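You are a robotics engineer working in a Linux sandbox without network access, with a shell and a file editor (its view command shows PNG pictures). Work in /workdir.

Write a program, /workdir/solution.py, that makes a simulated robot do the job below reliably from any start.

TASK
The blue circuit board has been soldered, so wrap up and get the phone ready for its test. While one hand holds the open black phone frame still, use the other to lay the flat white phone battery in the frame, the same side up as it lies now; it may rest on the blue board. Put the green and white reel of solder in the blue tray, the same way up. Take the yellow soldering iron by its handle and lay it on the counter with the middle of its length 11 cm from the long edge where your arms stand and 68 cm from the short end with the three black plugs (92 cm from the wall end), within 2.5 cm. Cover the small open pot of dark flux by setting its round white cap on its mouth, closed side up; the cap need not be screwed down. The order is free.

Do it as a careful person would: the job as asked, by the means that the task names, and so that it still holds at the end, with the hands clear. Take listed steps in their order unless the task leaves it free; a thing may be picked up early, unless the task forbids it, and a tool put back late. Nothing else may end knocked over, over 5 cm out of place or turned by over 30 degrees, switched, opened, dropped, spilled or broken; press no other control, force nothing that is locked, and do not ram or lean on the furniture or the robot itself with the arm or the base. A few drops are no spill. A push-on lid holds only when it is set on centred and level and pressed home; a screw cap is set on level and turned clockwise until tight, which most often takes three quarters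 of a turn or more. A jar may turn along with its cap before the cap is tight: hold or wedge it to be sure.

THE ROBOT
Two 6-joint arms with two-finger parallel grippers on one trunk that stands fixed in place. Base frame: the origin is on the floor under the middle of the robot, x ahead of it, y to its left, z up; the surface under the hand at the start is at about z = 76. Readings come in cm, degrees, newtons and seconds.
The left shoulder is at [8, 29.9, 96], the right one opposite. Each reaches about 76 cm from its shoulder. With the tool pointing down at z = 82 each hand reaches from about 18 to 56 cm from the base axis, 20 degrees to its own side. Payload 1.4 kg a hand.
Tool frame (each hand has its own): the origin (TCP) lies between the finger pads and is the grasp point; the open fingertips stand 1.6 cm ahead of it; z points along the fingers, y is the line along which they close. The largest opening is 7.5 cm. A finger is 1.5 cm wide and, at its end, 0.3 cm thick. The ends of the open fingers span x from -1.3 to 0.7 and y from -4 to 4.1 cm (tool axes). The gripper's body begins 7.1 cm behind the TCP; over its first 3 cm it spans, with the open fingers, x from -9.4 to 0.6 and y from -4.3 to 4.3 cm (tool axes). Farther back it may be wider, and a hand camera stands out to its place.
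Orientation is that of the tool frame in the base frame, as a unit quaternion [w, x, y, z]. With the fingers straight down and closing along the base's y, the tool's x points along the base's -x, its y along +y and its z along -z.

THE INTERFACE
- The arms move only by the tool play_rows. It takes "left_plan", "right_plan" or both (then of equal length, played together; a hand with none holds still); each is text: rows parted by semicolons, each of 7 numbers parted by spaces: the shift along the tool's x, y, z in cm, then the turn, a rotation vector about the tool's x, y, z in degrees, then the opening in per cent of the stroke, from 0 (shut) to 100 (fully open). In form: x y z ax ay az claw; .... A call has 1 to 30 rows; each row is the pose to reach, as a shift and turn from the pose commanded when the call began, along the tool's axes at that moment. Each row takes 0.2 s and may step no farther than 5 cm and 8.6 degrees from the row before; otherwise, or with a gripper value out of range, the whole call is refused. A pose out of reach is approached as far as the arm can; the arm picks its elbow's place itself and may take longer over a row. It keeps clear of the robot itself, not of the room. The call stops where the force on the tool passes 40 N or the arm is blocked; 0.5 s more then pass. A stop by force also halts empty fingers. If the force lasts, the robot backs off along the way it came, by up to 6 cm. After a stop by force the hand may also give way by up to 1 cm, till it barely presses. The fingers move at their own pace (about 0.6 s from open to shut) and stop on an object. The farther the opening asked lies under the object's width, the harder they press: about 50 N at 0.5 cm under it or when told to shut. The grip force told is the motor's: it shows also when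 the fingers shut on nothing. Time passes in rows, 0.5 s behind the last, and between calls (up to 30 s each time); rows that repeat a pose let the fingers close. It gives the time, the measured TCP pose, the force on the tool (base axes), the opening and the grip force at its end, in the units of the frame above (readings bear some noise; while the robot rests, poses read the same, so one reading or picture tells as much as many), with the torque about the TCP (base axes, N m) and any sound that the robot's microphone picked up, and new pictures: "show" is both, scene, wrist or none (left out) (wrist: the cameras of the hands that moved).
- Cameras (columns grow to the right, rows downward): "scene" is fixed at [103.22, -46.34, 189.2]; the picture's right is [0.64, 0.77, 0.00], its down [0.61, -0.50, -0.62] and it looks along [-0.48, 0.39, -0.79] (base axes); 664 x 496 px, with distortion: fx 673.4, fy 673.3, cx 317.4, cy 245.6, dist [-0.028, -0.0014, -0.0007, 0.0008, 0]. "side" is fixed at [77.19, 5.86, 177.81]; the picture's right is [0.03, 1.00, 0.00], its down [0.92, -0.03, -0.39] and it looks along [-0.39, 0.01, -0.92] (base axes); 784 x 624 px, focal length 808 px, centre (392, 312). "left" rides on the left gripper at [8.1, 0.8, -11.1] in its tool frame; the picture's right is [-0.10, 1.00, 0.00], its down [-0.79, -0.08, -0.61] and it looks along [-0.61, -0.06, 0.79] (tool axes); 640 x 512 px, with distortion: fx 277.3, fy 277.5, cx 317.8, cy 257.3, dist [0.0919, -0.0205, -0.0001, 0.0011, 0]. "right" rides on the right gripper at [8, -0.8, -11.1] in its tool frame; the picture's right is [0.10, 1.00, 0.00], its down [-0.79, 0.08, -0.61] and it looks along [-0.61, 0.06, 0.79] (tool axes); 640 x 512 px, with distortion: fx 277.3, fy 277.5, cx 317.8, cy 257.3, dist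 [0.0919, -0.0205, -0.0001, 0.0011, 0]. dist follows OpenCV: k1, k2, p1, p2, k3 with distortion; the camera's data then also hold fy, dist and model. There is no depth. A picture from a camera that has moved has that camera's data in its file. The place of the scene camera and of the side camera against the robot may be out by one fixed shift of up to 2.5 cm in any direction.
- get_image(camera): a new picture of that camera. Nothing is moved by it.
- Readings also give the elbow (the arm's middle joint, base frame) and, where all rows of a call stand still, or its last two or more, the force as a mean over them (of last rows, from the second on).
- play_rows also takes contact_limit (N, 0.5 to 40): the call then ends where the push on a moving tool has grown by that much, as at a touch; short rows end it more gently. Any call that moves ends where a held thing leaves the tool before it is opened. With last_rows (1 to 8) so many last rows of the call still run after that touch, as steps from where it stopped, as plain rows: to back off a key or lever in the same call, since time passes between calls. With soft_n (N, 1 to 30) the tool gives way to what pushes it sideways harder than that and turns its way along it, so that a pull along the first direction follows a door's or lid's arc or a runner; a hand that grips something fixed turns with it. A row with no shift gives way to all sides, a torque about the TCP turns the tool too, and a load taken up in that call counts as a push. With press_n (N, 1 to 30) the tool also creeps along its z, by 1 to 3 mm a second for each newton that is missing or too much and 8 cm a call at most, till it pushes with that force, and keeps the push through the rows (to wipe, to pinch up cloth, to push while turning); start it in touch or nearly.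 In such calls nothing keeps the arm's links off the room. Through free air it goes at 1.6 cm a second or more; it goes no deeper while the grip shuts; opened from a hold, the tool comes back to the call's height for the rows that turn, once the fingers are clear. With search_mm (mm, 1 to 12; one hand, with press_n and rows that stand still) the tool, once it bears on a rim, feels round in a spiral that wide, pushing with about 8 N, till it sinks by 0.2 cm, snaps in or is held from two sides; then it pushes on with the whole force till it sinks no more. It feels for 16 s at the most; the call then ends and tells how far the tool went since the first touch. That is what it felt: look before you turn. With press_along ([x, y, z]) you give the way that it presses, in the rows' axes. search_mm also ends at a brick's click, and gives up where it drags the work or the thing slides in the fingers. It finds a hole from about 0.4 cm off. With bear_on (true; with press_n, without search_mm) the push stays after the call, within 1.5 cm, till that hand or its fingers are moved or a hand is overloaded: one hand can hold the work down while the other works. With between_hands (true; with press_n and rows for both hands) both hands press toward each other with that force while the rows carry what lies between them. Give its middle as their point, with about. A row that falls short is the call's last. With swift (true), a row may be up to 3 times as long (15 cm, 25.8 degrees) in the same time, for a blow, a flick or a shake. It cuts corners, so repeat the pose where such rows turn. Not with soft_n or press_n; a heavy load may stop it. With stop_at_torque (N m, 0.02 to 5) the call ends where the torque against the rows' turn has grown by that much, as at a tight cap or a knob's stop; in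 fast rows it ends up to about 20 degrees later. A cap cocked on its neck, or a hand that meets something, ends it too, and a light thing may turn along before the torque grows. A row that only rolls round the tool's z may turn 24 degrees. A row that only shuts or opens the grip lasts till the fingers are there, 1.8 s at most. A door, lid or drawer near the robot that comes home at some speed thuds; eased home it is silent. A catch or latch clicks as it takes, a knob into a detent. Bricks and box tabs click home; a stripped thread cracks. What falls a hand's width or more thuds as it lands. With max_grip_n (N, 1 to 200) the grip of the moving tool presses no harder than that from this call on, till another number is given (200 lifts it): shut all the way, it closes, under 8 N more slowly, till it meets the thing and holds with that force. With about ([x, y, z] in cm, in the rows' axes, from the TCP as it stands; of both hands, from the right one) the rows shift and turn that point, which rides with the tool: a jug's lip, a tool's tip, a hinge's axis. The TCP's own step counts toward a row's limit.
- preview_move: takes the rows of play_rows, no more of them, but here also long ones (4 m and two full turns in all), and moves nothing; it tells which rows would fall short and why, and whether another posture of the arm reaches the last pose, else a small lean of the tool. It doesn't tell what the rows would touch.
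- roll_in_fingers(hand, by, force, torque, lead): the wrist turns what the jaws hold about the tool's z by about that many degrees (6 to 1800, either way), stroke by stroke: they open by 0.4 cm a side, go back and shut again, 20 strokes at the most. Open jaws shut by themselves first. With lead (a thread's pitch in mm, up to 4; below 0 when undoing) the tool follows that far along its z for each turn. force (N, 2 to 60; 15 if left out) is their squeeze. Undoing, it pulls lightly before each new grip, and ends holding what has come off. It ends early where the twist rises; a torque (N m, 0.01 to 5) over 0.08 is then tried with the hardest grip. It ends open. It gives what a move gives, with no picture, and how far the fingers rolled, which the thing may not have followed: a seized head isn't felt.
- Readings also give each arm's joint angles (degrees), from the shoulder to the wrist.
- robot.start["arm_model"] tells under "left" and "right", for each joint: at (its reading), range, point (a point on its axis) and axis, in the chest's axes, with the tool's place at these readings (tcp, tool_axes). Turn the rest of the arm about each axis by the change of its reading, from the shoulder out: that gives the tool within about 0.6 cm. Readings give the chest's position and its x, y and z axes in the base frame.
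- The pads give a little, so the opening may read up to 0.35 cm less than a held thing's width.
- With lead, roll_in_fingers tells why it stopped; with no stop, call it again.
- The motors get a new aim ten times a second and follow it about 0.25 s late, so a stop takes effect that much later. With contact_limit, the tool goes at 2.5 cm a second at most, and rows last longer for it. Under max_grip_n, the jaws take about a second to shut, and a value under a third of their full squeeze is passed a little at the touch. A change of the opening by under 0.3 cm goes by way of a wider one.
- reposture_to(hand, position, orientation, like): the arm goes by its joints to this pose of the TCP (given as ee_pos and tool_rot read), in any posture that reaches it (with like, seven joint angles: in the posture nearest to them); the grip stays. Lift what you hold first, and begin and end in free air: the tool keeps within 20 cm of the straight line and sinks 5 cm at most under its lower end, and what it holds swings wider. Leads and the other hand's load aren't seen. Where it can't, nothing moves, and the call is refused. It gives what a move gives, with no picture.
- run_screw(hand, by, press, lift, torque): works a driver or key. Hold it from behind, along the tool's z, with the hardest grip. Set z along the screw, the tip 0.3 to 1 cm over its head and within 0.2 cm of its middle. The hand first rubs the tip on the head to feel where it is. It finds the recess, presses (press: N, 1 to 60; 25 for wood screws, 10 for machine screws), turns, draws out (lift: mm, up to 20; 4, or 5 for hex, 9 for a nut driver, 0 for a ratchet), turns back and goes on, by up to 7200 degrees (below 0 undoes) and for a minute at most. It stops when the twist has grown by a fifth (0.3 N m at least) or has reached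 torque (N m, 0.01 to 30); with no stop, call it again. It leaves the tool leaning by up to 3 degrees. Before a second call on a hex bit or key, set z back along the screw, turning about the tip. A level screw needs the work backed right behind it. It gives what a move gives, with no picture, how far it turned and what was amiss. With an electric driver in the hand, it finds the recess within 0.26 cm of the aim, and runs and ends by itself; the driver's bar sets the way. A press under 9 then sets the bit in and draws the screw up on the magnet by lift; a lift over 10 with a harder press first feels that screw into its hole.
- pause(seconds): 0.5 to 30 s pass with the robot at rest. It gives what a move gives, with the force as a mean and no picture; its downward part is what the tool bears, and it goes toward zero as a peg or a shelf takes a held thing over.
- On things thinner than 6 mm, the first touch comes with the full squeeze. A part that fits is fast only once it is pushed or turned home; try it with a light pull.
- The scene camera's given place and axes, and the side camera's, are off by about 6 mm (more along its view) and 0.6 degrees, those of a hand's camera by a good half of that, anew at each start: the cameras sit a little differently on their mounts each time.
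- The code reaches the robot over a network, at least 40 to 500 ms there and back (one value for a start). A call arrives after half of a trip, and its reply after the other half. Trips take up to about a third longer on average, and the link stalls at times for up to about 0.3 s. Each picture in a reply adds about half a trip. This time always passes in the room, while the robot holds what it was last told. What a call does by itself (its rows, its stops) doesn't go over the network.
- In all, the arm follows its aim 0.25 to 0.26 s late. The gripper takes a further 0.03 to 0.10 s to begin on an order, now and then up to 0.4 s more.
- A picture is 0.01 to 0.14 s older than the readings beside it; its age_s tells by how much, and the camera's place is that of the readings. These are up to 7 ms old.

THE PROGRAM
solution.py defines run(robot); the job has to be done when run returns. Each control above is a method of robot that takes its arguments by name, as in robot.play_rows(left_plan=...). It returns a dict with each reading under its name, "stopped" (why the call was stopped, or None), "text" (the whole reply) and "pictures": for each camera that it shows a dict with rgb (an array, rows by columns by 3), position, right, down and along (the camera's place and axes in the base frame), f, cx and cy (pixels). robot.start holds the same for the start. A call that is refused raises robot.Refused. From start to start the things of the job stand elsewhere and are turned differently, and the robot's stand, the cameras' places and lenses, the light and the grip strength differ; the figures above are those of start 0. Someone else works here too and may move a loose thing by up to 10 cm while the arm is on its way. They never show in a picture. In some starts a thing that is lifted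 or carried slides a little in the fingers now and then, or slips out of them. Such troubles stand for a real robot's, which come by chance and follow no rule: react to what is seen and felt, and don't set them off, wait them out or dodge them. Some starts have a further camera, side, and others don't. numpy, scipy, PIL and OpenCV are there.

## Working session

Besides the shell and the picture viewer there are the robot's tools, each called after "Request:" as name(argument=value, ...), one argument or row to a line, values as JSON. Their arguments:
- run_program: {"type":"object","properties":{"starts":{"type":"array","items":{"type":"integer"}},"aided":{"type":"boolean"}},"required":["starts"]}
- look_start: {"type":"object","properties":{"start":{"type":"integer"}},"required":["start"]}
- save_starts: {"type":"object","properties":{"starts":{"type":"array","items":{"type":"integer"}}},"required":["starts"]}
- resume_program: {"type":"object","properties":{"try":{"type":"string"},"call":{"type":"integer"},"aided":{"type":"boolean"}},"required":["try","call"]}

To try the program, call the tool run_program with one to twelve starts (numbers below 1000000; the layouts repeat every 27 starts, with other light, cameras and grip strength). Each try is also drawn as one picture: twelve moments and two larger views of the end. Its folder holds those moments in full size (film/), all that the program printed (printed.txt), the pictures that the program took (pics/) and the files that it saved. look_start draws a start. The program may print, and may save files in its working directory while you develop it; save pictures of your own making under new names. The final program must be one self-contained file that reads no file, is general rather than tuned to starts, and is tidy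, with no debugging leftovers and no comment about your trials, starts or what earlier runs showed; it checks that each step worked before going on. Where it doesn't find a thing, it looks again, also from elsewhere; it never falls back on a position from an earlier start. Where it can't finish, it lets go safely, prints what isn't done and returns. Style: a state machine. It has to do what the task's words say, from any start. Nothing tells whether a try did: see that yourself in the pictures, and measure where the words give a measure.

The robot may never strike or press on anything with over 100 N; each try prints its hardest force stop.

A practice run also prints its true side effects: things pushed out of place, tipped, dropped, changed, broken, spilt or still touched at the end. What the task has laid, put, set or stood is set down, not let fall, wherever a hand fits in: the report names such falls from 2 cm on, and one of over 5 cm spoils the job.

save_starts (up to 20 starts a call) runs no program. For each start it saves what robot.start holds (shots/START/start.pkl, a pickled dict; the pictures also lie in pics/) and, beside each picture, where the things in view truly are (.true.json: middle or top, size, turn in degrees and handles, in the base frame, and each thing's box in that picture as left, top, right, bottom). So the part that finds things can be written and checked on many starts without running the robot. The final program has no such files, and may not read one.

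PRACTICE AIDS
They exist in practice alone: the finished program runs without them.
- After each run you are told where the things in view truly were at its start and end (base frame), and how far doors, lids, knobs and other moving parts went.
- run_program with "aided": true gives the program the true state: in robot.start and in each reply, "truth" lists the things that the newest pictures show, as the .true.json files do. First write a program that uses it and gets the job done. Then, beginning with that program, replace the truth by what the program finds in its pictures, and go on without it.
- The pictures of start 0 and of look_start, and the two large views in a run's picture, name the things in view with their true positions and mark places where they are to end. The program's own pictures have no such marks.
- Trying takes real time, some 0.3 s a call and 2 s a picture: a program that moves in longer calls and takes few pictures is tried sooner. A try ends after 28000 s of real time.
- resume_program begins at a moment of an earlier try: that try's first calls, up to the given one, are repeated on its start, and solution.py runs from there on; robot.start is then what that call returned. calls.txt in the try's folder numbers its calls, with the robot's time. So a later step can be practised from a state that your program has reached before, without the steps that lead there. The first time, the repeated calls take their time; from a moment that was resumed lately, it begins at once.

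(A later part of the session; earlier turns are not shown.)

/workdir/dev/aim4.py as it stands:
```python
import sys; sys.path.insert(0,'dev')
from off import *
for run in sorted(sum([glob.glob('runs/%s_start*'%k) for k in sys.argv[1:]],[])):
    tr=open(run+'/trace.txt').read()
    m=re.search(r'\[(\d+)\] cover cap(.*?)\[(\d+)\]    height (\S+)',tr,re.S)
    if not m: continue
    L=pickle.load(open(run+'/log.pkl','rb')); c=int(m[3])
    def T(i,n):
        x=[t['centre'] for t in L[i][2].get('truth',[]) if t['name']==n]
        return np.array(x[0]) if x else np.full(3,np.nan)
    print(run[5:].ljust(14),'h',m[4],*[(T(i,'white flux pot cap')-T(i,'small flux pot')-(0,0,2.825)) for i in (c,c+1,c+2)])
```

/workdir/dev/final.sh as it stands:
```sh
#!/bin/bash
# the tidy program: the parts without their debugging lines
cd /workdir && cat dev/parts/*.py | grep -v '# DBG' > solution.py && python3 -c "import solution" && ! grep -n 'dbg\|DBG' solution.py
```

Request:
run_program(
  starts=[1035,1028,38,37,1025,1017,7,33,36,202],
  aided=true,
)

```text
start 1035: the program ran to its end; ended at 127 s after 70 calls; force stops 0; side effects: none; picture: runs/059_start1035/film.png
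truly, at the start (base frame, cm): phone frame middle [49.5, 13.5, 76.3], turned -92.0 degrees; white phone battery middle [44.6, 26.5, 76.5], turned 61.0 degrees; solder reel middle [50.4, -34.0, 77.5], turned 7.0 degrees; blue parts tray top [45.5, -17.0, 76.3], turned -90.0 degrees; yellow soldering iron middle [58.3, 5.1, 77.1], turned 121.0 degrees; repair counter top [54.0, 18.0, 76.0], turned -90.0 degrees; white flux pot cap middle [44.8, 39.0, 76.5], turned -90.0 degrees; small flux pot middle [58.4, 31.6, 78.3], turned -102.0 degrees; blue parts tray middle [45.5, -17.0, 76.8], turned -90.0 degrees; blue circuit board middle [50.1, 14.9, 76.4], turned -94.0 degrees; yellow cord middle [46.9, 33.9, 76.7]; tiny port board middle [54.3, 16.3, 76.1], turned -90.0 degrees; metal shield plate middle [55.2, -12.5, 76.5], turned -128.0 degrees; black speaker module middle [58.5, 21.8, 76.2], turned -77.0 degrees; glass screen guard middle [56.7, -12.0, 76.1], turned -151.0 degrees; green precision screwdriver middle [53.0, 38.2, 76.6], turned -25.0 degrees
truly, at the end (base frame, cm): phone frame middle [49.5, 13.5, 76.3], turned -92.0 degrees; white phone battery middle [44.6, 26.5, 76.5], turned 61.0 degrees; solder reel middle [50.4, -34.0, 77.5], turned 7.0 degrees; blue parts tray top [45.5, -17.0, 76.3], turned -90.0 degrees; yellow soldering iron middle [58.3, 5.1, 77.1], turned 121.0 degrees; repair counter top [54.0, 18.0, 76.0], turned -90.0 degrees; white flux pot cap middle [58.5, 31.7, 80.7], turned -71.0 degrees; small flux pot middle [58.5, 31.7, 78.3], turned -102.0 degrees; black speaker module middle [58.5, 21.8, 76.2], turned -77.0 degrees; burnt flux crumb middle [53.2, 28.2, 76.1], turned -90.0 degrees; green charging board middle [60.2,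 23.7, 76.1], turned -58.0 degrees; burnt brown sponge middle [62.0, 19.1, 77.0]; black antenna cover middle [65.5, 26.1, 76.2], turned -117.0 degrees; brass wool middle [66.2, 19.1, 78.5], turned -88.0 degrees; tiny port board middle [54.3, 16.3, 76.1], turned -90.0 degrees; grey iron stand middle [67.6, 19.3, 79.9], turned -88.0 degrees
truly, parts that move: warmer key slides from 0 (shut) to 2 (open) mm: -0 at the start, -0 to -0 on the way, -0 at the end

start 1028: the program ran to its end; ended at 120 s after 70 calls; force stops 0; side effects: none; picture: runs/059_start1028/film.png
truly, at the start (base frame, cm): phone frame middle [49.5, 13.5, 76.3], turned -92.0 degrees; white phone battery middle [47.5, 26.1, 76.3], turned 16.0 degrees; solder reel middle [46.7, -42.7, 77.5], turned -72.0 degrees; blue parts tray top [45.5, -17.0, 76.3], turned -90.0 degrees; yellow soldering iron middle [58.3, 5.1, 77.1], turned 121.0 degrees; repair counter top [54.0, 18.0, 76.0], turned -90.0 degrees; white flux pot cap middle [44.8, 39.0, 76.5], turned -90.0 degrees; small flux pot middle [57.2, 28.1, 78.3], turned 16.0 degrees; blue parts tray middle [45.5, -17.0, 76.8], turned -90.0 degrees; blue circuit board middle [50.1, 14.9, 76.4], turned -94.0 degrees; yellow cord middle [46.9, 34.0, 76.7]; tiny port board middle [54.3, 16.3, 76.1], turned -90.0 degrees; metal shield plate middle [55.2, -12.5, 76.5], turned -128.0 degrees; black speaker module middle [58.5, 21.8, 76.2], turned -77.0 degrees; glass screen guard middle [56.7, -12.0, 76.1], turned -151.0 degrees; green precision screwdriver middle [53.0, 38.2, 76.6], turned -25.0 degrees
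truly, at the end (base frame, cm): phone frame middle [49.5, 13.5, 76.3], turned -92.0 degrees; white phone battery middle [47.5, 26.1, 76.3], turned 16.0 degrees; solder reel middle [46.7, -42.7, 77.5], turned -72.0 degrees; blue parts tray top [45.5, -17.0, 76.3], turned -90.0 degrees; yellow soldering iron middle [58.3, 5.1, 77.1], turned 121.0 degrees; repair counter top [54.0, 18.0, 76.0], turned -90.0 degrees; white flux pot cap middle [57.2, 28.1, 80.7], turned -109.0 degrees; small flux pot middle [57.2, 28.1, 78.3], turned 16.0 degrees; black speaker module middle [58.5, 21.8, 76.2], turned -77.0 degrees; tiny port board middle [54.3, 16.3, 76.1], turned -90.0 degrees; burnt flux crumb middle [53.2, 28.2, 76.1], turned -90.0 degrees; green charging board middle [60.2, 23.7, 76.1], turned -58.0 degrees; blue circuit board middle [50.1, 14.9, 76.4], turned -94.0 degrees; burnt brown sponge middle [62.0, 19.1, 77.0]; brass wool middle [66.2, 19.1, 78.5], turned -88.0 degrees; yellow cord middle [46.9, 34.0, 76.7]
truly, parts that move: warmer key slides from 0 (shut) to 2 (open) mm: -0 at the start, -0 to -0 on the way, -0 at the end

start 38: the program ran to its end; ended at 105 s after 71 calls; force stops 0; side effects: none; picture: runs/059_start38/film.png
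truly, at the start (base frame, cm): phone frame middle [54.5, 13.5, 76.3], turned -92.0 degrees; white phone battery middle [52.1, 28.0, 76.3], turned -166.0 degrees; solder reel middle [59.9, -42.1, 77.5], turned 33.0 degrees; blue parts tray top [50.5, -17.0, 76.3], turned -90.0 degrees; yellow soldering iron middle [63.3, 5.1, 77.1], turned 121.0 degrees; repair counter top [59.0, 18.0, 76.0], turned -90.0 degrees; white flux pot cap middle [49.8, 39.0, 76.5], turned -90.0 degrees; small flux pot middle [61.6, 28.2, 78.3], turned 33.0 degrees; blue parts tray middle [50.5, -17.0, 76.8], turned -90.0 degrees; blue circuit board middle [55.1, 14.9, 76.4], turned -94.0 degrees; yellow cord middle [51.9, 34.0, 76.7]; tiny port board middle [59.3, 16.3, 76.1], turned -90.0 degrees; metal shield plate middle [60.2, -12.5, 76.5], turned -128.0 degrees; glass screen guard middle [61.7, -12.0, 76.1], turned -151.0 degrees; black speaker module middle [63.5, 21.8, 76.2], turned -77.0 degrees; black back cover middle [62.4, -12.1, 76.3], turned -128.0 degrees
truly, at the end (base frame, cm): phone frame middle [54.5, 13.5, 76.3], turned -92.0 degrees; white phone battery middle [52.1, 28.0, 76.3], turned -166.0 degrees; solder reel middle [59.9, -42.1, 77.5], turned 33.0 degrees; blue parts tray top [50.5, -17.0, 76.3], turned -90.0 degrees; yellow soldering iron middle [63.3, 5.1, 77.1], turned 121.0 degrees; repair counter top [59.0, 18.0, 76.0], turned -90.0 degrees; white flux pot cap middle [61.5, 27.8, 80.7], turned -100.0 degrees; small flux pot middle [61.5, 27.8, 78.3], turned 32.0 degrees; blue circuit board middle [55.1, 14.9, 76.4], turned -94.0 degrees; tiny port board middle [59.3, 16.3, 76.1], turned -90.0 degrees; black speaker module middle [63.5, 21.8, 76.2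], turned -77.0 degrees; yellow cord middle [51.9, 34.0, 76.7]; green charging board middle [65.2, 23.7, 76.1], turned -58.0 degrees; burnt brown sponge middle [67.0, 19.1, 77.0]; green precision screwdriver middle [58.0, 38.2, 76.6], turned -25.0 degrees; brass wool middle [71.2, 19.1, 78.5], turned -88.0 degrees
truly, parts that move: warmer key slides from 0 (shut) to 2 (open) mm: -0 at the start, -0 to -0 on the way, -0 at the end

start 37: the program ran to its end; ended at 106 s after 71 calls; force stops 0; side effects: none; picture: runs/059_start37/film.png
truly, at the start (base frame, cm): phone frame middle [54.5, 13.5, 76.3], turned -92.0 degrees; white phone battery middle [50.2, 27.2, 76.5], turned 53.0 degrees; solder reel middle [58.3, -43.2, 77.5], turned -157.0 degrees; blue parts tray top [50.5, -17.0, 76.3], turned -90.0 degrees; yellow soldering iron middle [63.3, 5.1, 77.1], turned 121.0 degrees; repair counter top [59.0, 18.0, 76.0], turned -90.0 degrees; white flux pot cap middle [49.8, 39.0, 76.5], turned -90.0 degrees; small flux pot middle [63.6, 28.8, 78.3], turned 115.0 degrees; blue parts tray middle [50.5, -17.0, 76.8], turned -90.0 degrees; blue circuit board middle [55.1, 14.9, 76.4], turned -94.0 degrees; yellow cord middle [51.9, 34.0, 76.7]; tiny port board middle [59.3, 16.3, 76.1], turned -90.0 degrees; metal shield plate middle [60.2, -12.5, 76.5], turned -128.0 degrees; black speaker module middle [63.5, 21.8, 76.2], turned -77.0 degrees; green precision screwdriver middle [58.0, 38.2, 76.6], turned -25.0 degrees; glass screen guard middle [61.7, -12.0, 76.1], turned -151.0 degrees
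truly, at the end (base frame, cm): phone frame middle [54.5, 13.5, 76.3], turned -92.0 degrees; white phone battery middle [50.2, 27.2, 76.5], turned 53.0 degrees; solder reel middle [58.3, -43.2, 77.5], turned -157.0 degrees; blue parts tray top [50.5, -17.0, 76.3], turned -90.0 degrees; yellow soldering iron middle [63.3, 5.1, 77.1], turned 121.0 degrees; repair counter top [59.0, 18.0, 76.0], turned -90.0 degrees; white flux pot cap middle [63.6, 28.4, 80.7], turned -90.0 degrees; small flux pot middle [63.6, 28.4, 78.3], turned 115.0 degrees; blue circuit board middle [55.1, 14.9, 76.4], turned -94.0 degrees; tiny port board middle [59.3, 16.3, 76.1], turned -90.0 degrees; black speaker module middle [63.5, 21.8, 76.2], turned -77.0 degrees; green charging board middle [65.2, 23.7, 76.1], turned -58.0 degrees; yellow cord middle [51.9, 34.0, 76.7]; burnt brown sponge middle [67.0, 19.1, 77.0]; brass wool middle [71.2, 19.1, 78.5], turned -88.0 degrees; green precision screwdriver middle [58.0, 38.2, 76.6], turned -25.0 degrees
truly, parts that move: warmer key slides from 0 (shut) to 2 (open) mm: -0 at the start, -0 to -0 on the way, -0 at the end

start 1025: the program ran to its end; ended at 99 s after 72 calls; force stops 0; side effects: none; picture: runs/059_start1025/film.png
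truly, at the start (base frame, cm): phone frame middle [49.5, 13.5, 76.3], turned -92.0 degrees; white phone battery middle [45.4, 26.3, 76.3], turned 36.0 degrees; solder reel middle [44.5, -36.0, 77.5], turned -35.0 degrees; blue parts tray top [45.5, -17.0, 76.3], turned -90.0 degrees; yellow soldering iron middle [58.3, 5.1, 77.1], turned 121.0 degrees; repair counter top [54.0, 18.0, 76.0], turned -90.0 degrees; white flux pot cap middle [44.8, 39.0, 76.5], turned -90.0 degrees; small flux pot middle [58.2, 30.9, 78.3], turned 129.0 degrees; blue parts tray middle [45.5, -17.0, 76.8], turned -90.0 degrees; blue circuit board middle [50.1, 14.9, 76.4], turned -94.0 degrees; yellow cord middle [46.9, 34.0, 76.7]; tiny port board middle [54.3, 16.3, 76.1], turned -90.0 degrees; metal shield plate middle [55.2, -12.5, 76.5], turned -128.0 degrees; green precision screwdriver middle [53.0, 38.2, 76.6], turned -25.0 degrees; black speaker module middle [58.5, 21.8, 76.2], turned -77.0 degrees; glass screen guard middle [56.7, -12.0, 76.1], turned -151.0 degrees
truly, at the end (base frame, cm): phone frame middle [49.5, 13.5, 76.3], turned -92.0 degrees; white phone battery middle [45.4, 26.3, 76.3], turned 36.0 degrees; solder reel middle [44.5, -36.0, 77.5], turned -35.0 degrees; blue parts tray top [45.5, -17.0, 76.3], turned -90.0 degrees; yellow soldering iron middle [58.3, 5.1, 77.1], turned 121.0 degrees; repair counter top [54.0, 18.0, 76.0], turned -90.0 degrees; white flux pot cap middle [58.2, 30.8, 80.7], turned -94.0 degrees; small flux pot middle [58.2, 30.8, 78.3], turned 129.0 degrees; burnt flux crumb middle [53.2, 28.2, 76.1], turned -90.0 degrees; black speaker module middle [58.5, 21.8, 76.2], turned -77.0 degrees; green charging board middle [60.2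, 23.7, 76.1], turned -58.0 degrees; burnt brown sponge middle [62.0, 19.1, 77.0]; tiny port board middle [54.3, 16.3, 76.1], turned -90.0 degrees; blue circuit board middle [50.1, 14.9, 76.4], turned -94.0 degrees; brass wool middle [66.2, 19.1, 78.5], turned -88.0 degrees; yellow cord middle [46.9, 34.0, 76.7]
truly, parts that move: warmer key slides from 0 (shut) to 2 (open) mm: -0 at the start, -0 to -0 on the way, -0 at the end

start 1017: the program ran to its end; ended at 108 s after 71 calls; force stops 0; side effects: none; picture: runs/059_start1017/film.png
truly, at the start (base frame, cm): phone frame middle [54.5, 13.5, 76.3], turned -92.0 degrees; white phone battery middle [49.1, 26.6, 76.3], turned 85.0 degrees; solder reel middle [51.2, -43.0, 77.5], turned -22.0 degrees; blue parts tray top [50.5, -17.0, 76.3], turned -90.0 degrees; yellow soldering iron middle [63.3, 5.1, 77.1], turned 121.0 degrees; repair counter top [59.0, 18.0, 76.0], turned -90.0 degrees; white flux pot cap middle [49.8, 39.0, 76.5], turned -90.0 degrees; small flux pot middle [60.4, 27.6, 78.3], turned 177.0 degrees; blue circuit board middle [55.1, 14.9, 76.4], turned -94.0 degrees; blue parts tray middle [50.5, -17.0, 76.8], turned -90.0 degrees; yellow cord middle [51.9, 34.0, 76.7]; tiny port board middle [59.3, 16.3, 76.1], turned -90.0 degrees; metal shield plate middle [60.2, -12.5, 76.5], turned -128.0 degrees; black speaker module middle [63.5, 21.8, 76.2], turned -77.0 degrees; glass screen guard middle [61.7, -12.0, 76.1], turned -151.0 degrees; black back cover middle [62.4, -12.1, 76.3], turned -128.0 degrees
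truly, at the end (base frame, cm): phone frame middle [54.5, 13.5, 76.3], turned -92.0 degrees; white phone battery middle [49.1, 26.6, 76.3], turned 85.0 degrees; solder reel middle [51.2, -43.0, 77.5], turned -22.0 degrees; blue parts tray top [50.5, -17.0, 76.3], turned -90.0 degrees; yellow soldering iron middle [63.3, 5.1, 77.1], turned 121.0 degrees; repair counter top [59.0, 18.0, 76.0], turned -90.0 degrees; white flux pot cap middle [60.4, 27.5, 80.7], turned -95.0 degrees; small flux pot middle [60.4, 27.5, 78.3], turned 177.0 degrees; blue circuit board middle [55.1, 14.9, 76.4], turned -94.0 degrees; tiny port board middle [59.3, 16.3, 76.1], turned -90.0 degrees; black speaker module middle [63.5, 21.8, 76.2], turned -77.0 degrees; yellow cord middle [51.9, 34.0, 76.7]; green charging board middle [65.2, 23.7, 76.1], turned -58.0 degrees; burnt brown sponge middle [67.0, 19.1, 77.0]; brass wool middle [71.2, 19.1, 78.5], turned -88.0 degrees; green precision screwdriver middle [58.0, 38.2, 76.6], turned -25.0 degrees
truly, parts that move: warmer key slides from 0 (shut) to 2 (open) mm: -0 at the start, -0 to -0 on the way, -0 at the end

start 7: the program ran to its end; ended at 113 s after 69 calls; force stops 0; side effects: none; picture: runs/059_start7/film.png
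truly, at the start (base frame, cm): phone frame middle [49.5, 18.4, 76.3], turned -92.0 degrees; white phone battery middle [47.4, 27.9, 76.6], turned 169.0 degrees; solder reel middle [49.1, -25.1, 77.5], turned 83.0 degrees; blue parts tray top [45.5, -12.0, 76.3], turned -90.0 degrees; yellow soldering iron middle [58.3, 10.1, 77.1], turned 121.0 degrees; repair counter top [54.0, 23.0, 76.0], turned -90.0 degrees; white flux pot cap middle [44.8, 44.0, 76.5], turned -90.0 degrees; small flux pot middle [55.1, 37.0, 78.3], turned 73.0 degrees; blue parts tray middle [45.5, -12.0, 76.8], turned -90.0 degrees; blue circuit board middle [50.1, 19.9, 76.4], turned -94.0 degrees; yellow cord middle [46.9, 39.0, 76.7]; tiny port board middle [54.3, 21.3, 76.1], turned -90.0 degrees; black speaker module middle [58.5, 26.8, 76.2], turned -77.0 degrees; metal shield plate middle [55.2, -7.5, 76.5], turned -128.0 degrees; green precision screwdriver middle [53.0, 43.2, 76.6], turned -25.0 degrees; green charging board middle [60.2, 28.7, 76.1], turned -58.0 degrees
truly, at the end (base frame, cm): phone frame middle [49.5, 18.4, 76.3], turned -92.0 degrees; white phone battery middle [47.4, 27.9, 76.6], turned 169.0 degrees; solder reel middle [49.1, -25.1, 77.5], turned 83.0 degrees; blue parts tray top [45.5, -12.0, 76.3], turned -90.0 degrees; yellow soldering iron middle [58.3, 10.1, 77.1], turned 121.0 degrees; repair counter top [54.0, 23.0, 76.0], turned -90.0 degrees; white flux pot cap middle [55.2, 36.9, 80.7], turned -89.0 degrees; small flux pot middle [55.2, 36.9, 78.3], turned 73.0 degrees; burnt flux crumb middle [53.2, 33.2, 76.1], turned -90.0 degrees; black speaker module middle [58.5, 26.8, 76.2], turned -77.0 degrees; green charging board middle [60.2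, 28.7, 76.1], turned -58.0 degrees; yellow cord middle [46.9, 39.0, 76.7]; tiny port board middle [54.3, 21.3, 76.1], turned -90.0 degrees; burnt brown sponge middle [62.0, 24.1, 77.0]; blue circuit board middle [50.1, 19.9, 76.4], turned -94.0 degrees; green precision screwdriver middle [53.0, 43.2, 76.6], turned -25.0 degrees
truly, parts that move: warmer key slides from 0 (shut) to 2 (open) mm: -0 at the start, -0 to -0 on the way, -0 at the end

start 33: the program ran to its end; ended at 122 s after 69 calls; force stops 0; side effects: none; picture: runs/059_start33/film.png
truly, at the start (base frame, cm): phone frame middle [44.5, 13.5, 76.3], turned -92.0 degrees; white phone battery middle [43.4, 27.0, 76.3], turned -10.0 degrees; solder reel middle [46.2, -42.9, 77.5], turned 107.0 degrees; blue parts tray top [40.5, -17.0, 76.3], turned -90.0 degrees; yellow soldering iron middle [53.3, 5.1, 77.1], turned 121.0 degrees; repair counter top [49.0, 18.0, 76.0], turned -90.0 degrees; white flux pot cap middle [39.8, 39.0, 76.5], turned -90.0 degrees; small flux pot middle [54.3, 30.8, 78.3], turned -11.0 degrees; blue parts tray middle [40.5, -17.0, 76.8], turned -90.0 degrees; blue circuit board middle [45.1, 14.9, 76.4], turned -94.0 degrees; yellow cord middle [41.9, 34.0, 76.7]; tiny port board middle [49.3, 16.3, 76.1], turned -90.0 degrees; metal shield plate middle [50.2, -12.5, 76.5], turned -128.0 degrees; glass screen guard middle [51.7, -12.0, 76.1], turned -151.0 degrees; black back cover middle [52.4, -12.1, 76.3], turned -128.0 degrees; black speaker module middle [53.5, 21.8, 76.2], turned -77.0 degrees
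truly, at the end (base frame, cm): phone frame middle [44.5, 13.5, 76.3], turned -92.0 degrees; white phone battery middle [43.4, 27.0, 76.3], turned -10.0 degrees; solder reel middle [46.2, -42.9, 77.5], turned 107.0 degrees; blue parts tray top [40.5, -17.0, 76.3], turned -90.0 degrees; yellow soldering iron middle [53.3, 5.1, 77.1], turned 121.0 degrees; repair counter top [49.0, 18.0, 76.0], turned -90.0 degrees; white flux pot cap middle [54.3, 30.8, 80.7], turned -112.0 degrees; small flux pot middle [54.3, 30.8, 78.3], turned -11.0 degrees; black speaker module middle [53.5, 21.8, 76.2], turned -77.0 degrees; green charging board middle [55.2, 23.7, 76.1], turned -58.0 degrees; burnt flux crumb middle [48.2, 28.2, 76.1], turned -90.0 degrees; burnt flux crumb middle [57.0, 22.7, 76.1], turned -70.0 degrees; burnt brown sponge middle [57.0, 19.1, 77.0]; brass wool middle [61.2, 19.1, 78.5], turned -88.0 degrees; black antenna cover middle [60.5, 26.1, 76.2], turned -117.0 degrees; tiny port board middle [49.3, 16.3, 76.1], turned -90.0 degrees
truly, parts that move: warmer key slides from 0 (shut) to 2 (open) mm: -0 at the start, -0 to -0 on the way, -0 at the end

start 36: the program ran to its end; ended at 111 s after 71 calls; force stops 0; side effects: none; picture: runs/059_start36/film.png
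truly, at the start (base frame, cm): phone frame middle [49.5, 13.5, 76.3], turned -92.0 degrees; white phone battery middle [44.6, 26.5, 76.5], turned 61.0 degrees; solder reel middle [50.4, -34.0, 77.5], turned 7.0 degrees; blue parts tray top [45.5, -17.0, 76.3], turned -90.0 degrees; yellow soldering iron middle [58.3, 5.1, 77.1], turned 121.0 degrees; repair counter top [54.0, 18.0, 76.0], turned -90.0 degrees; white flux pot cap middle [44.8, 39.0, 76.5], turned -90.0 degrees; small flux pot middle [58.4, 31.6, 78.3], turned -102.0 degrees; blue circuit board middle [50.1, 14.9, 76.4], turned -94.0 degrees; blue parts tray middle [45.5, -17.0, 76.8], turned -90.0 degrees; yellow cord middle [46.9, 33.9, 76.7]; tiny port board middle [54.3, 16.3, 76.1], turned -90.0 degrees; metal shield plate middle [55.2, -12.5, 76.5], turned -128.0 degrees; black speaker module middle [58.5, 21.8, 76.2], turned -77.0 degrees; glass screen guard middle [56.7, -12.0, 76.1], turned -151.0 degrees; black back cover middle [57.4, -12.1, 76.3], turned -128.0 degrees
truly, at the end (base frame, cm): phone frame middle [49.5, 13.5, 76.3], turned -92.0 degrees; white phone battery middle [44.6, 26.5, 76.5], turned 61.0 degrees; solder reel middle [50.4, -34.0, 77.5], turned 7.0 degrees; blue parts tray top [45.5, -17.0, 76.3], turned -90.0 degrees; yellow soldering iron middle [58.3, 5.1, 77.1], turned 121.0 degrees; repair counter top [54.0, 18.0, 76.0], turned -90.0 degrees; white flux pot cap middle [58.4, 31.5, 80.7], turned -111.0 degrees; small flux pot middle [58.4, 31.5, 78.3], turned -102.0 degrees; black speaker module middle [58.5, 21.8, 76.2], turned -77.0 degrees; burnt flux crumb middle [53.2, 28.2, 76.1], turned -90.0 degrees; green charging board middle [60.2, 23.7, 76.1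], turned -58.0 degrees; burnt brown sponge middle [62.0, 19.1, 77.0]; black antenna cover middle [65.5, 26.1, 76.2], turned -117.0 degrees; brass wool middle [66.2, 19.1, 78.5], turned -88.0 degrees; tiny port board middle [54.3, 16.3, 76.1], turned -90.0 degrees; grey iron stand middle [67.6, 19.3, 79.9], turned -88.0 degrees
truly, parts that move: warmer key slides from 0 (shut) to 2 (open) mm: -0 at the start, -0 to -0 on the way, -0 at the end

start 202: the program ran to its end; ended at 113 s after 71 calls; force stops 0; side effects: none; picture: runs/059_start202/film.png
truly, at the start (base frame, cm): phone frame middle [49.5, 13.5, 76.3], turned -92.0 degrees; white phone battery middle [45.6, 29.7, 76.3], turned -26.0 degrees; solder reel middle [54.0, -30.6, 77.5], turned -179.0 degrees; blue parts tray top [45.5, -17.0, 76.3], turned -90.0 degrees; yellow soldering iron middle [58.3, 5.1, 77.1], turned 121.0 degrees; repair counter top [54.0, 18.0, 76.0], turned -90.0 degrees; white flux pot cap middle [44.8, 39.0, 76.5], turned -90.0 degrees; small flux pot middle [58.7, 30.4, 78.3], turned -83.0 degrees; blue circuit board middle [50.1, 14.9, 76.4], turned -94.0 degrees; blue parts tray middle [45.5, -17.0, 76.8], turned -90.0 degrees; tiny port board middle [54.3, 16.3, 76.1], turned -90.0 degrees; yellow cord middle [46.9, 33.9, 76.7]; metal shield plate middle [55.2, -12.5, 76.5], turned -128.0 degrees; black speaker module middle [58.5, 21.8, 76.2], turned -77.0 degrees; glass screen guard middle [56.7, -12.0, 76.1], turned -151.0 degrees; black back cover middle [57.4, -12.1, 76.3], turned -128.0 degrees
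truly, at the end (base frame, cm): phone frame middle [49.5, 13.5, 76.3], turned -92.0 degrees; white phone battery middle [45.6, 29.7, 76.3], turned -26.0 degrees; solder reel middle [54.0, -30.6, 77.5], turned -179.0 degrees; blue parts tray top [45.5, -17.0, 76.3], turned -90.0 degrees; yellow soldering iron middle [58.3, 5.1, 77.1], turned 121.0 degrees; repair counter top [54.0, 18.0, 76.0], turned -90.0 degrees; white flux pot cap middle [58.7, 29.8, 80.7], turned -91.0 degrees; small flux pot middle [58.7, 29.8, 78.3], turned -84.0 degrees; black speaker module middle [58.5, 21.8, 76.2], turned -77.0 degrees; burnt flux crumb middle [53.2, 28.2, 76.1], turned -90.0 degrees; green charging board middle [60.2, 23.7, 76.1], turned -58.0 degrees; burnt brown sponge middle [62.0, 19.1, 77.0]; tiny port board middle [54.3, 16.3, 76.1], turned -90.0 degrees; brass wool middle [66.2, 19.1, 78.5], turned -88.0 degrees; blue circuit board middle [50.1, 14.9, 76.4], turned -94.0 degrees; black antenna cover middle [65.5, 26.1, 76.2], turned -117.0 degrees
truly, parts that move: warmer key slides from 0 (shut) to 2 (open) mm: -0 at the start, -0 to -0 on the way, -0 at the end
```

```bash
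cd /workdir; python3 dev/aim4.py 059 | sed 's/  */ /g'; grep -h '!!' runs/059*/trace.txt; mkdir -p dev/bak/b22; cp dev/parts/*.py dev/bak/b22/; dev/final.sh; cp solution.py dev/bak/b22/solution_final.py; awk 'length>120' solution.py; wc -l solution.py; python3 -m pyflakes solution.py 2>&1 | head
```

```text
059_start1017 h -0.15 [0.2 0.2 0.08] [ 0.3 0.2 -0.12] [ 0.3 0.2 -0.12]
059_start1025 h 0.22 [0.1 0.2 0.47] [ 0.2 0.1 -0.22] [ 0.2 0.1 -0.22]
059_start1028 h -0.18 [0.1 0. 0.08] [ 0. 0. -0.42] [ 0. 0. -0.42]
059_start1035 h -0.26 [0.1 0.1 0.17] [ 0. 0. -0.42] [ 0. 0. -0.42]
059_start202 h -0.02 [0.1 0. 0.28] [ 0. 0. -0.42] [ 0. 0. -0.42]
059_start33 h -0.16 [-0.1 0.2 0.08] [ 0. 0. -0.42] [ 0. 0. -0.42]
059_start36 h -0.42 [ 0. 0.1 -0.12] [ 0. 0. -0.42] [ 0. 0. -0.42]
059_start37 h -0.08 [0. 0. 0.28] [ 0. 0. -0.42] [ 0. 0. -0.42]
059_start38 h -0.10 [-0.1 -0.1 0.08] [ 0. 0. -0.42] [ 0. 0. -0.42]
059_start7 h -0.12 [0.1 0. 0.17] [ 0. 0. -0.42] [ 0. 0. -0.42]
1443 solution.py
python3.13: No module named pyflakes
```

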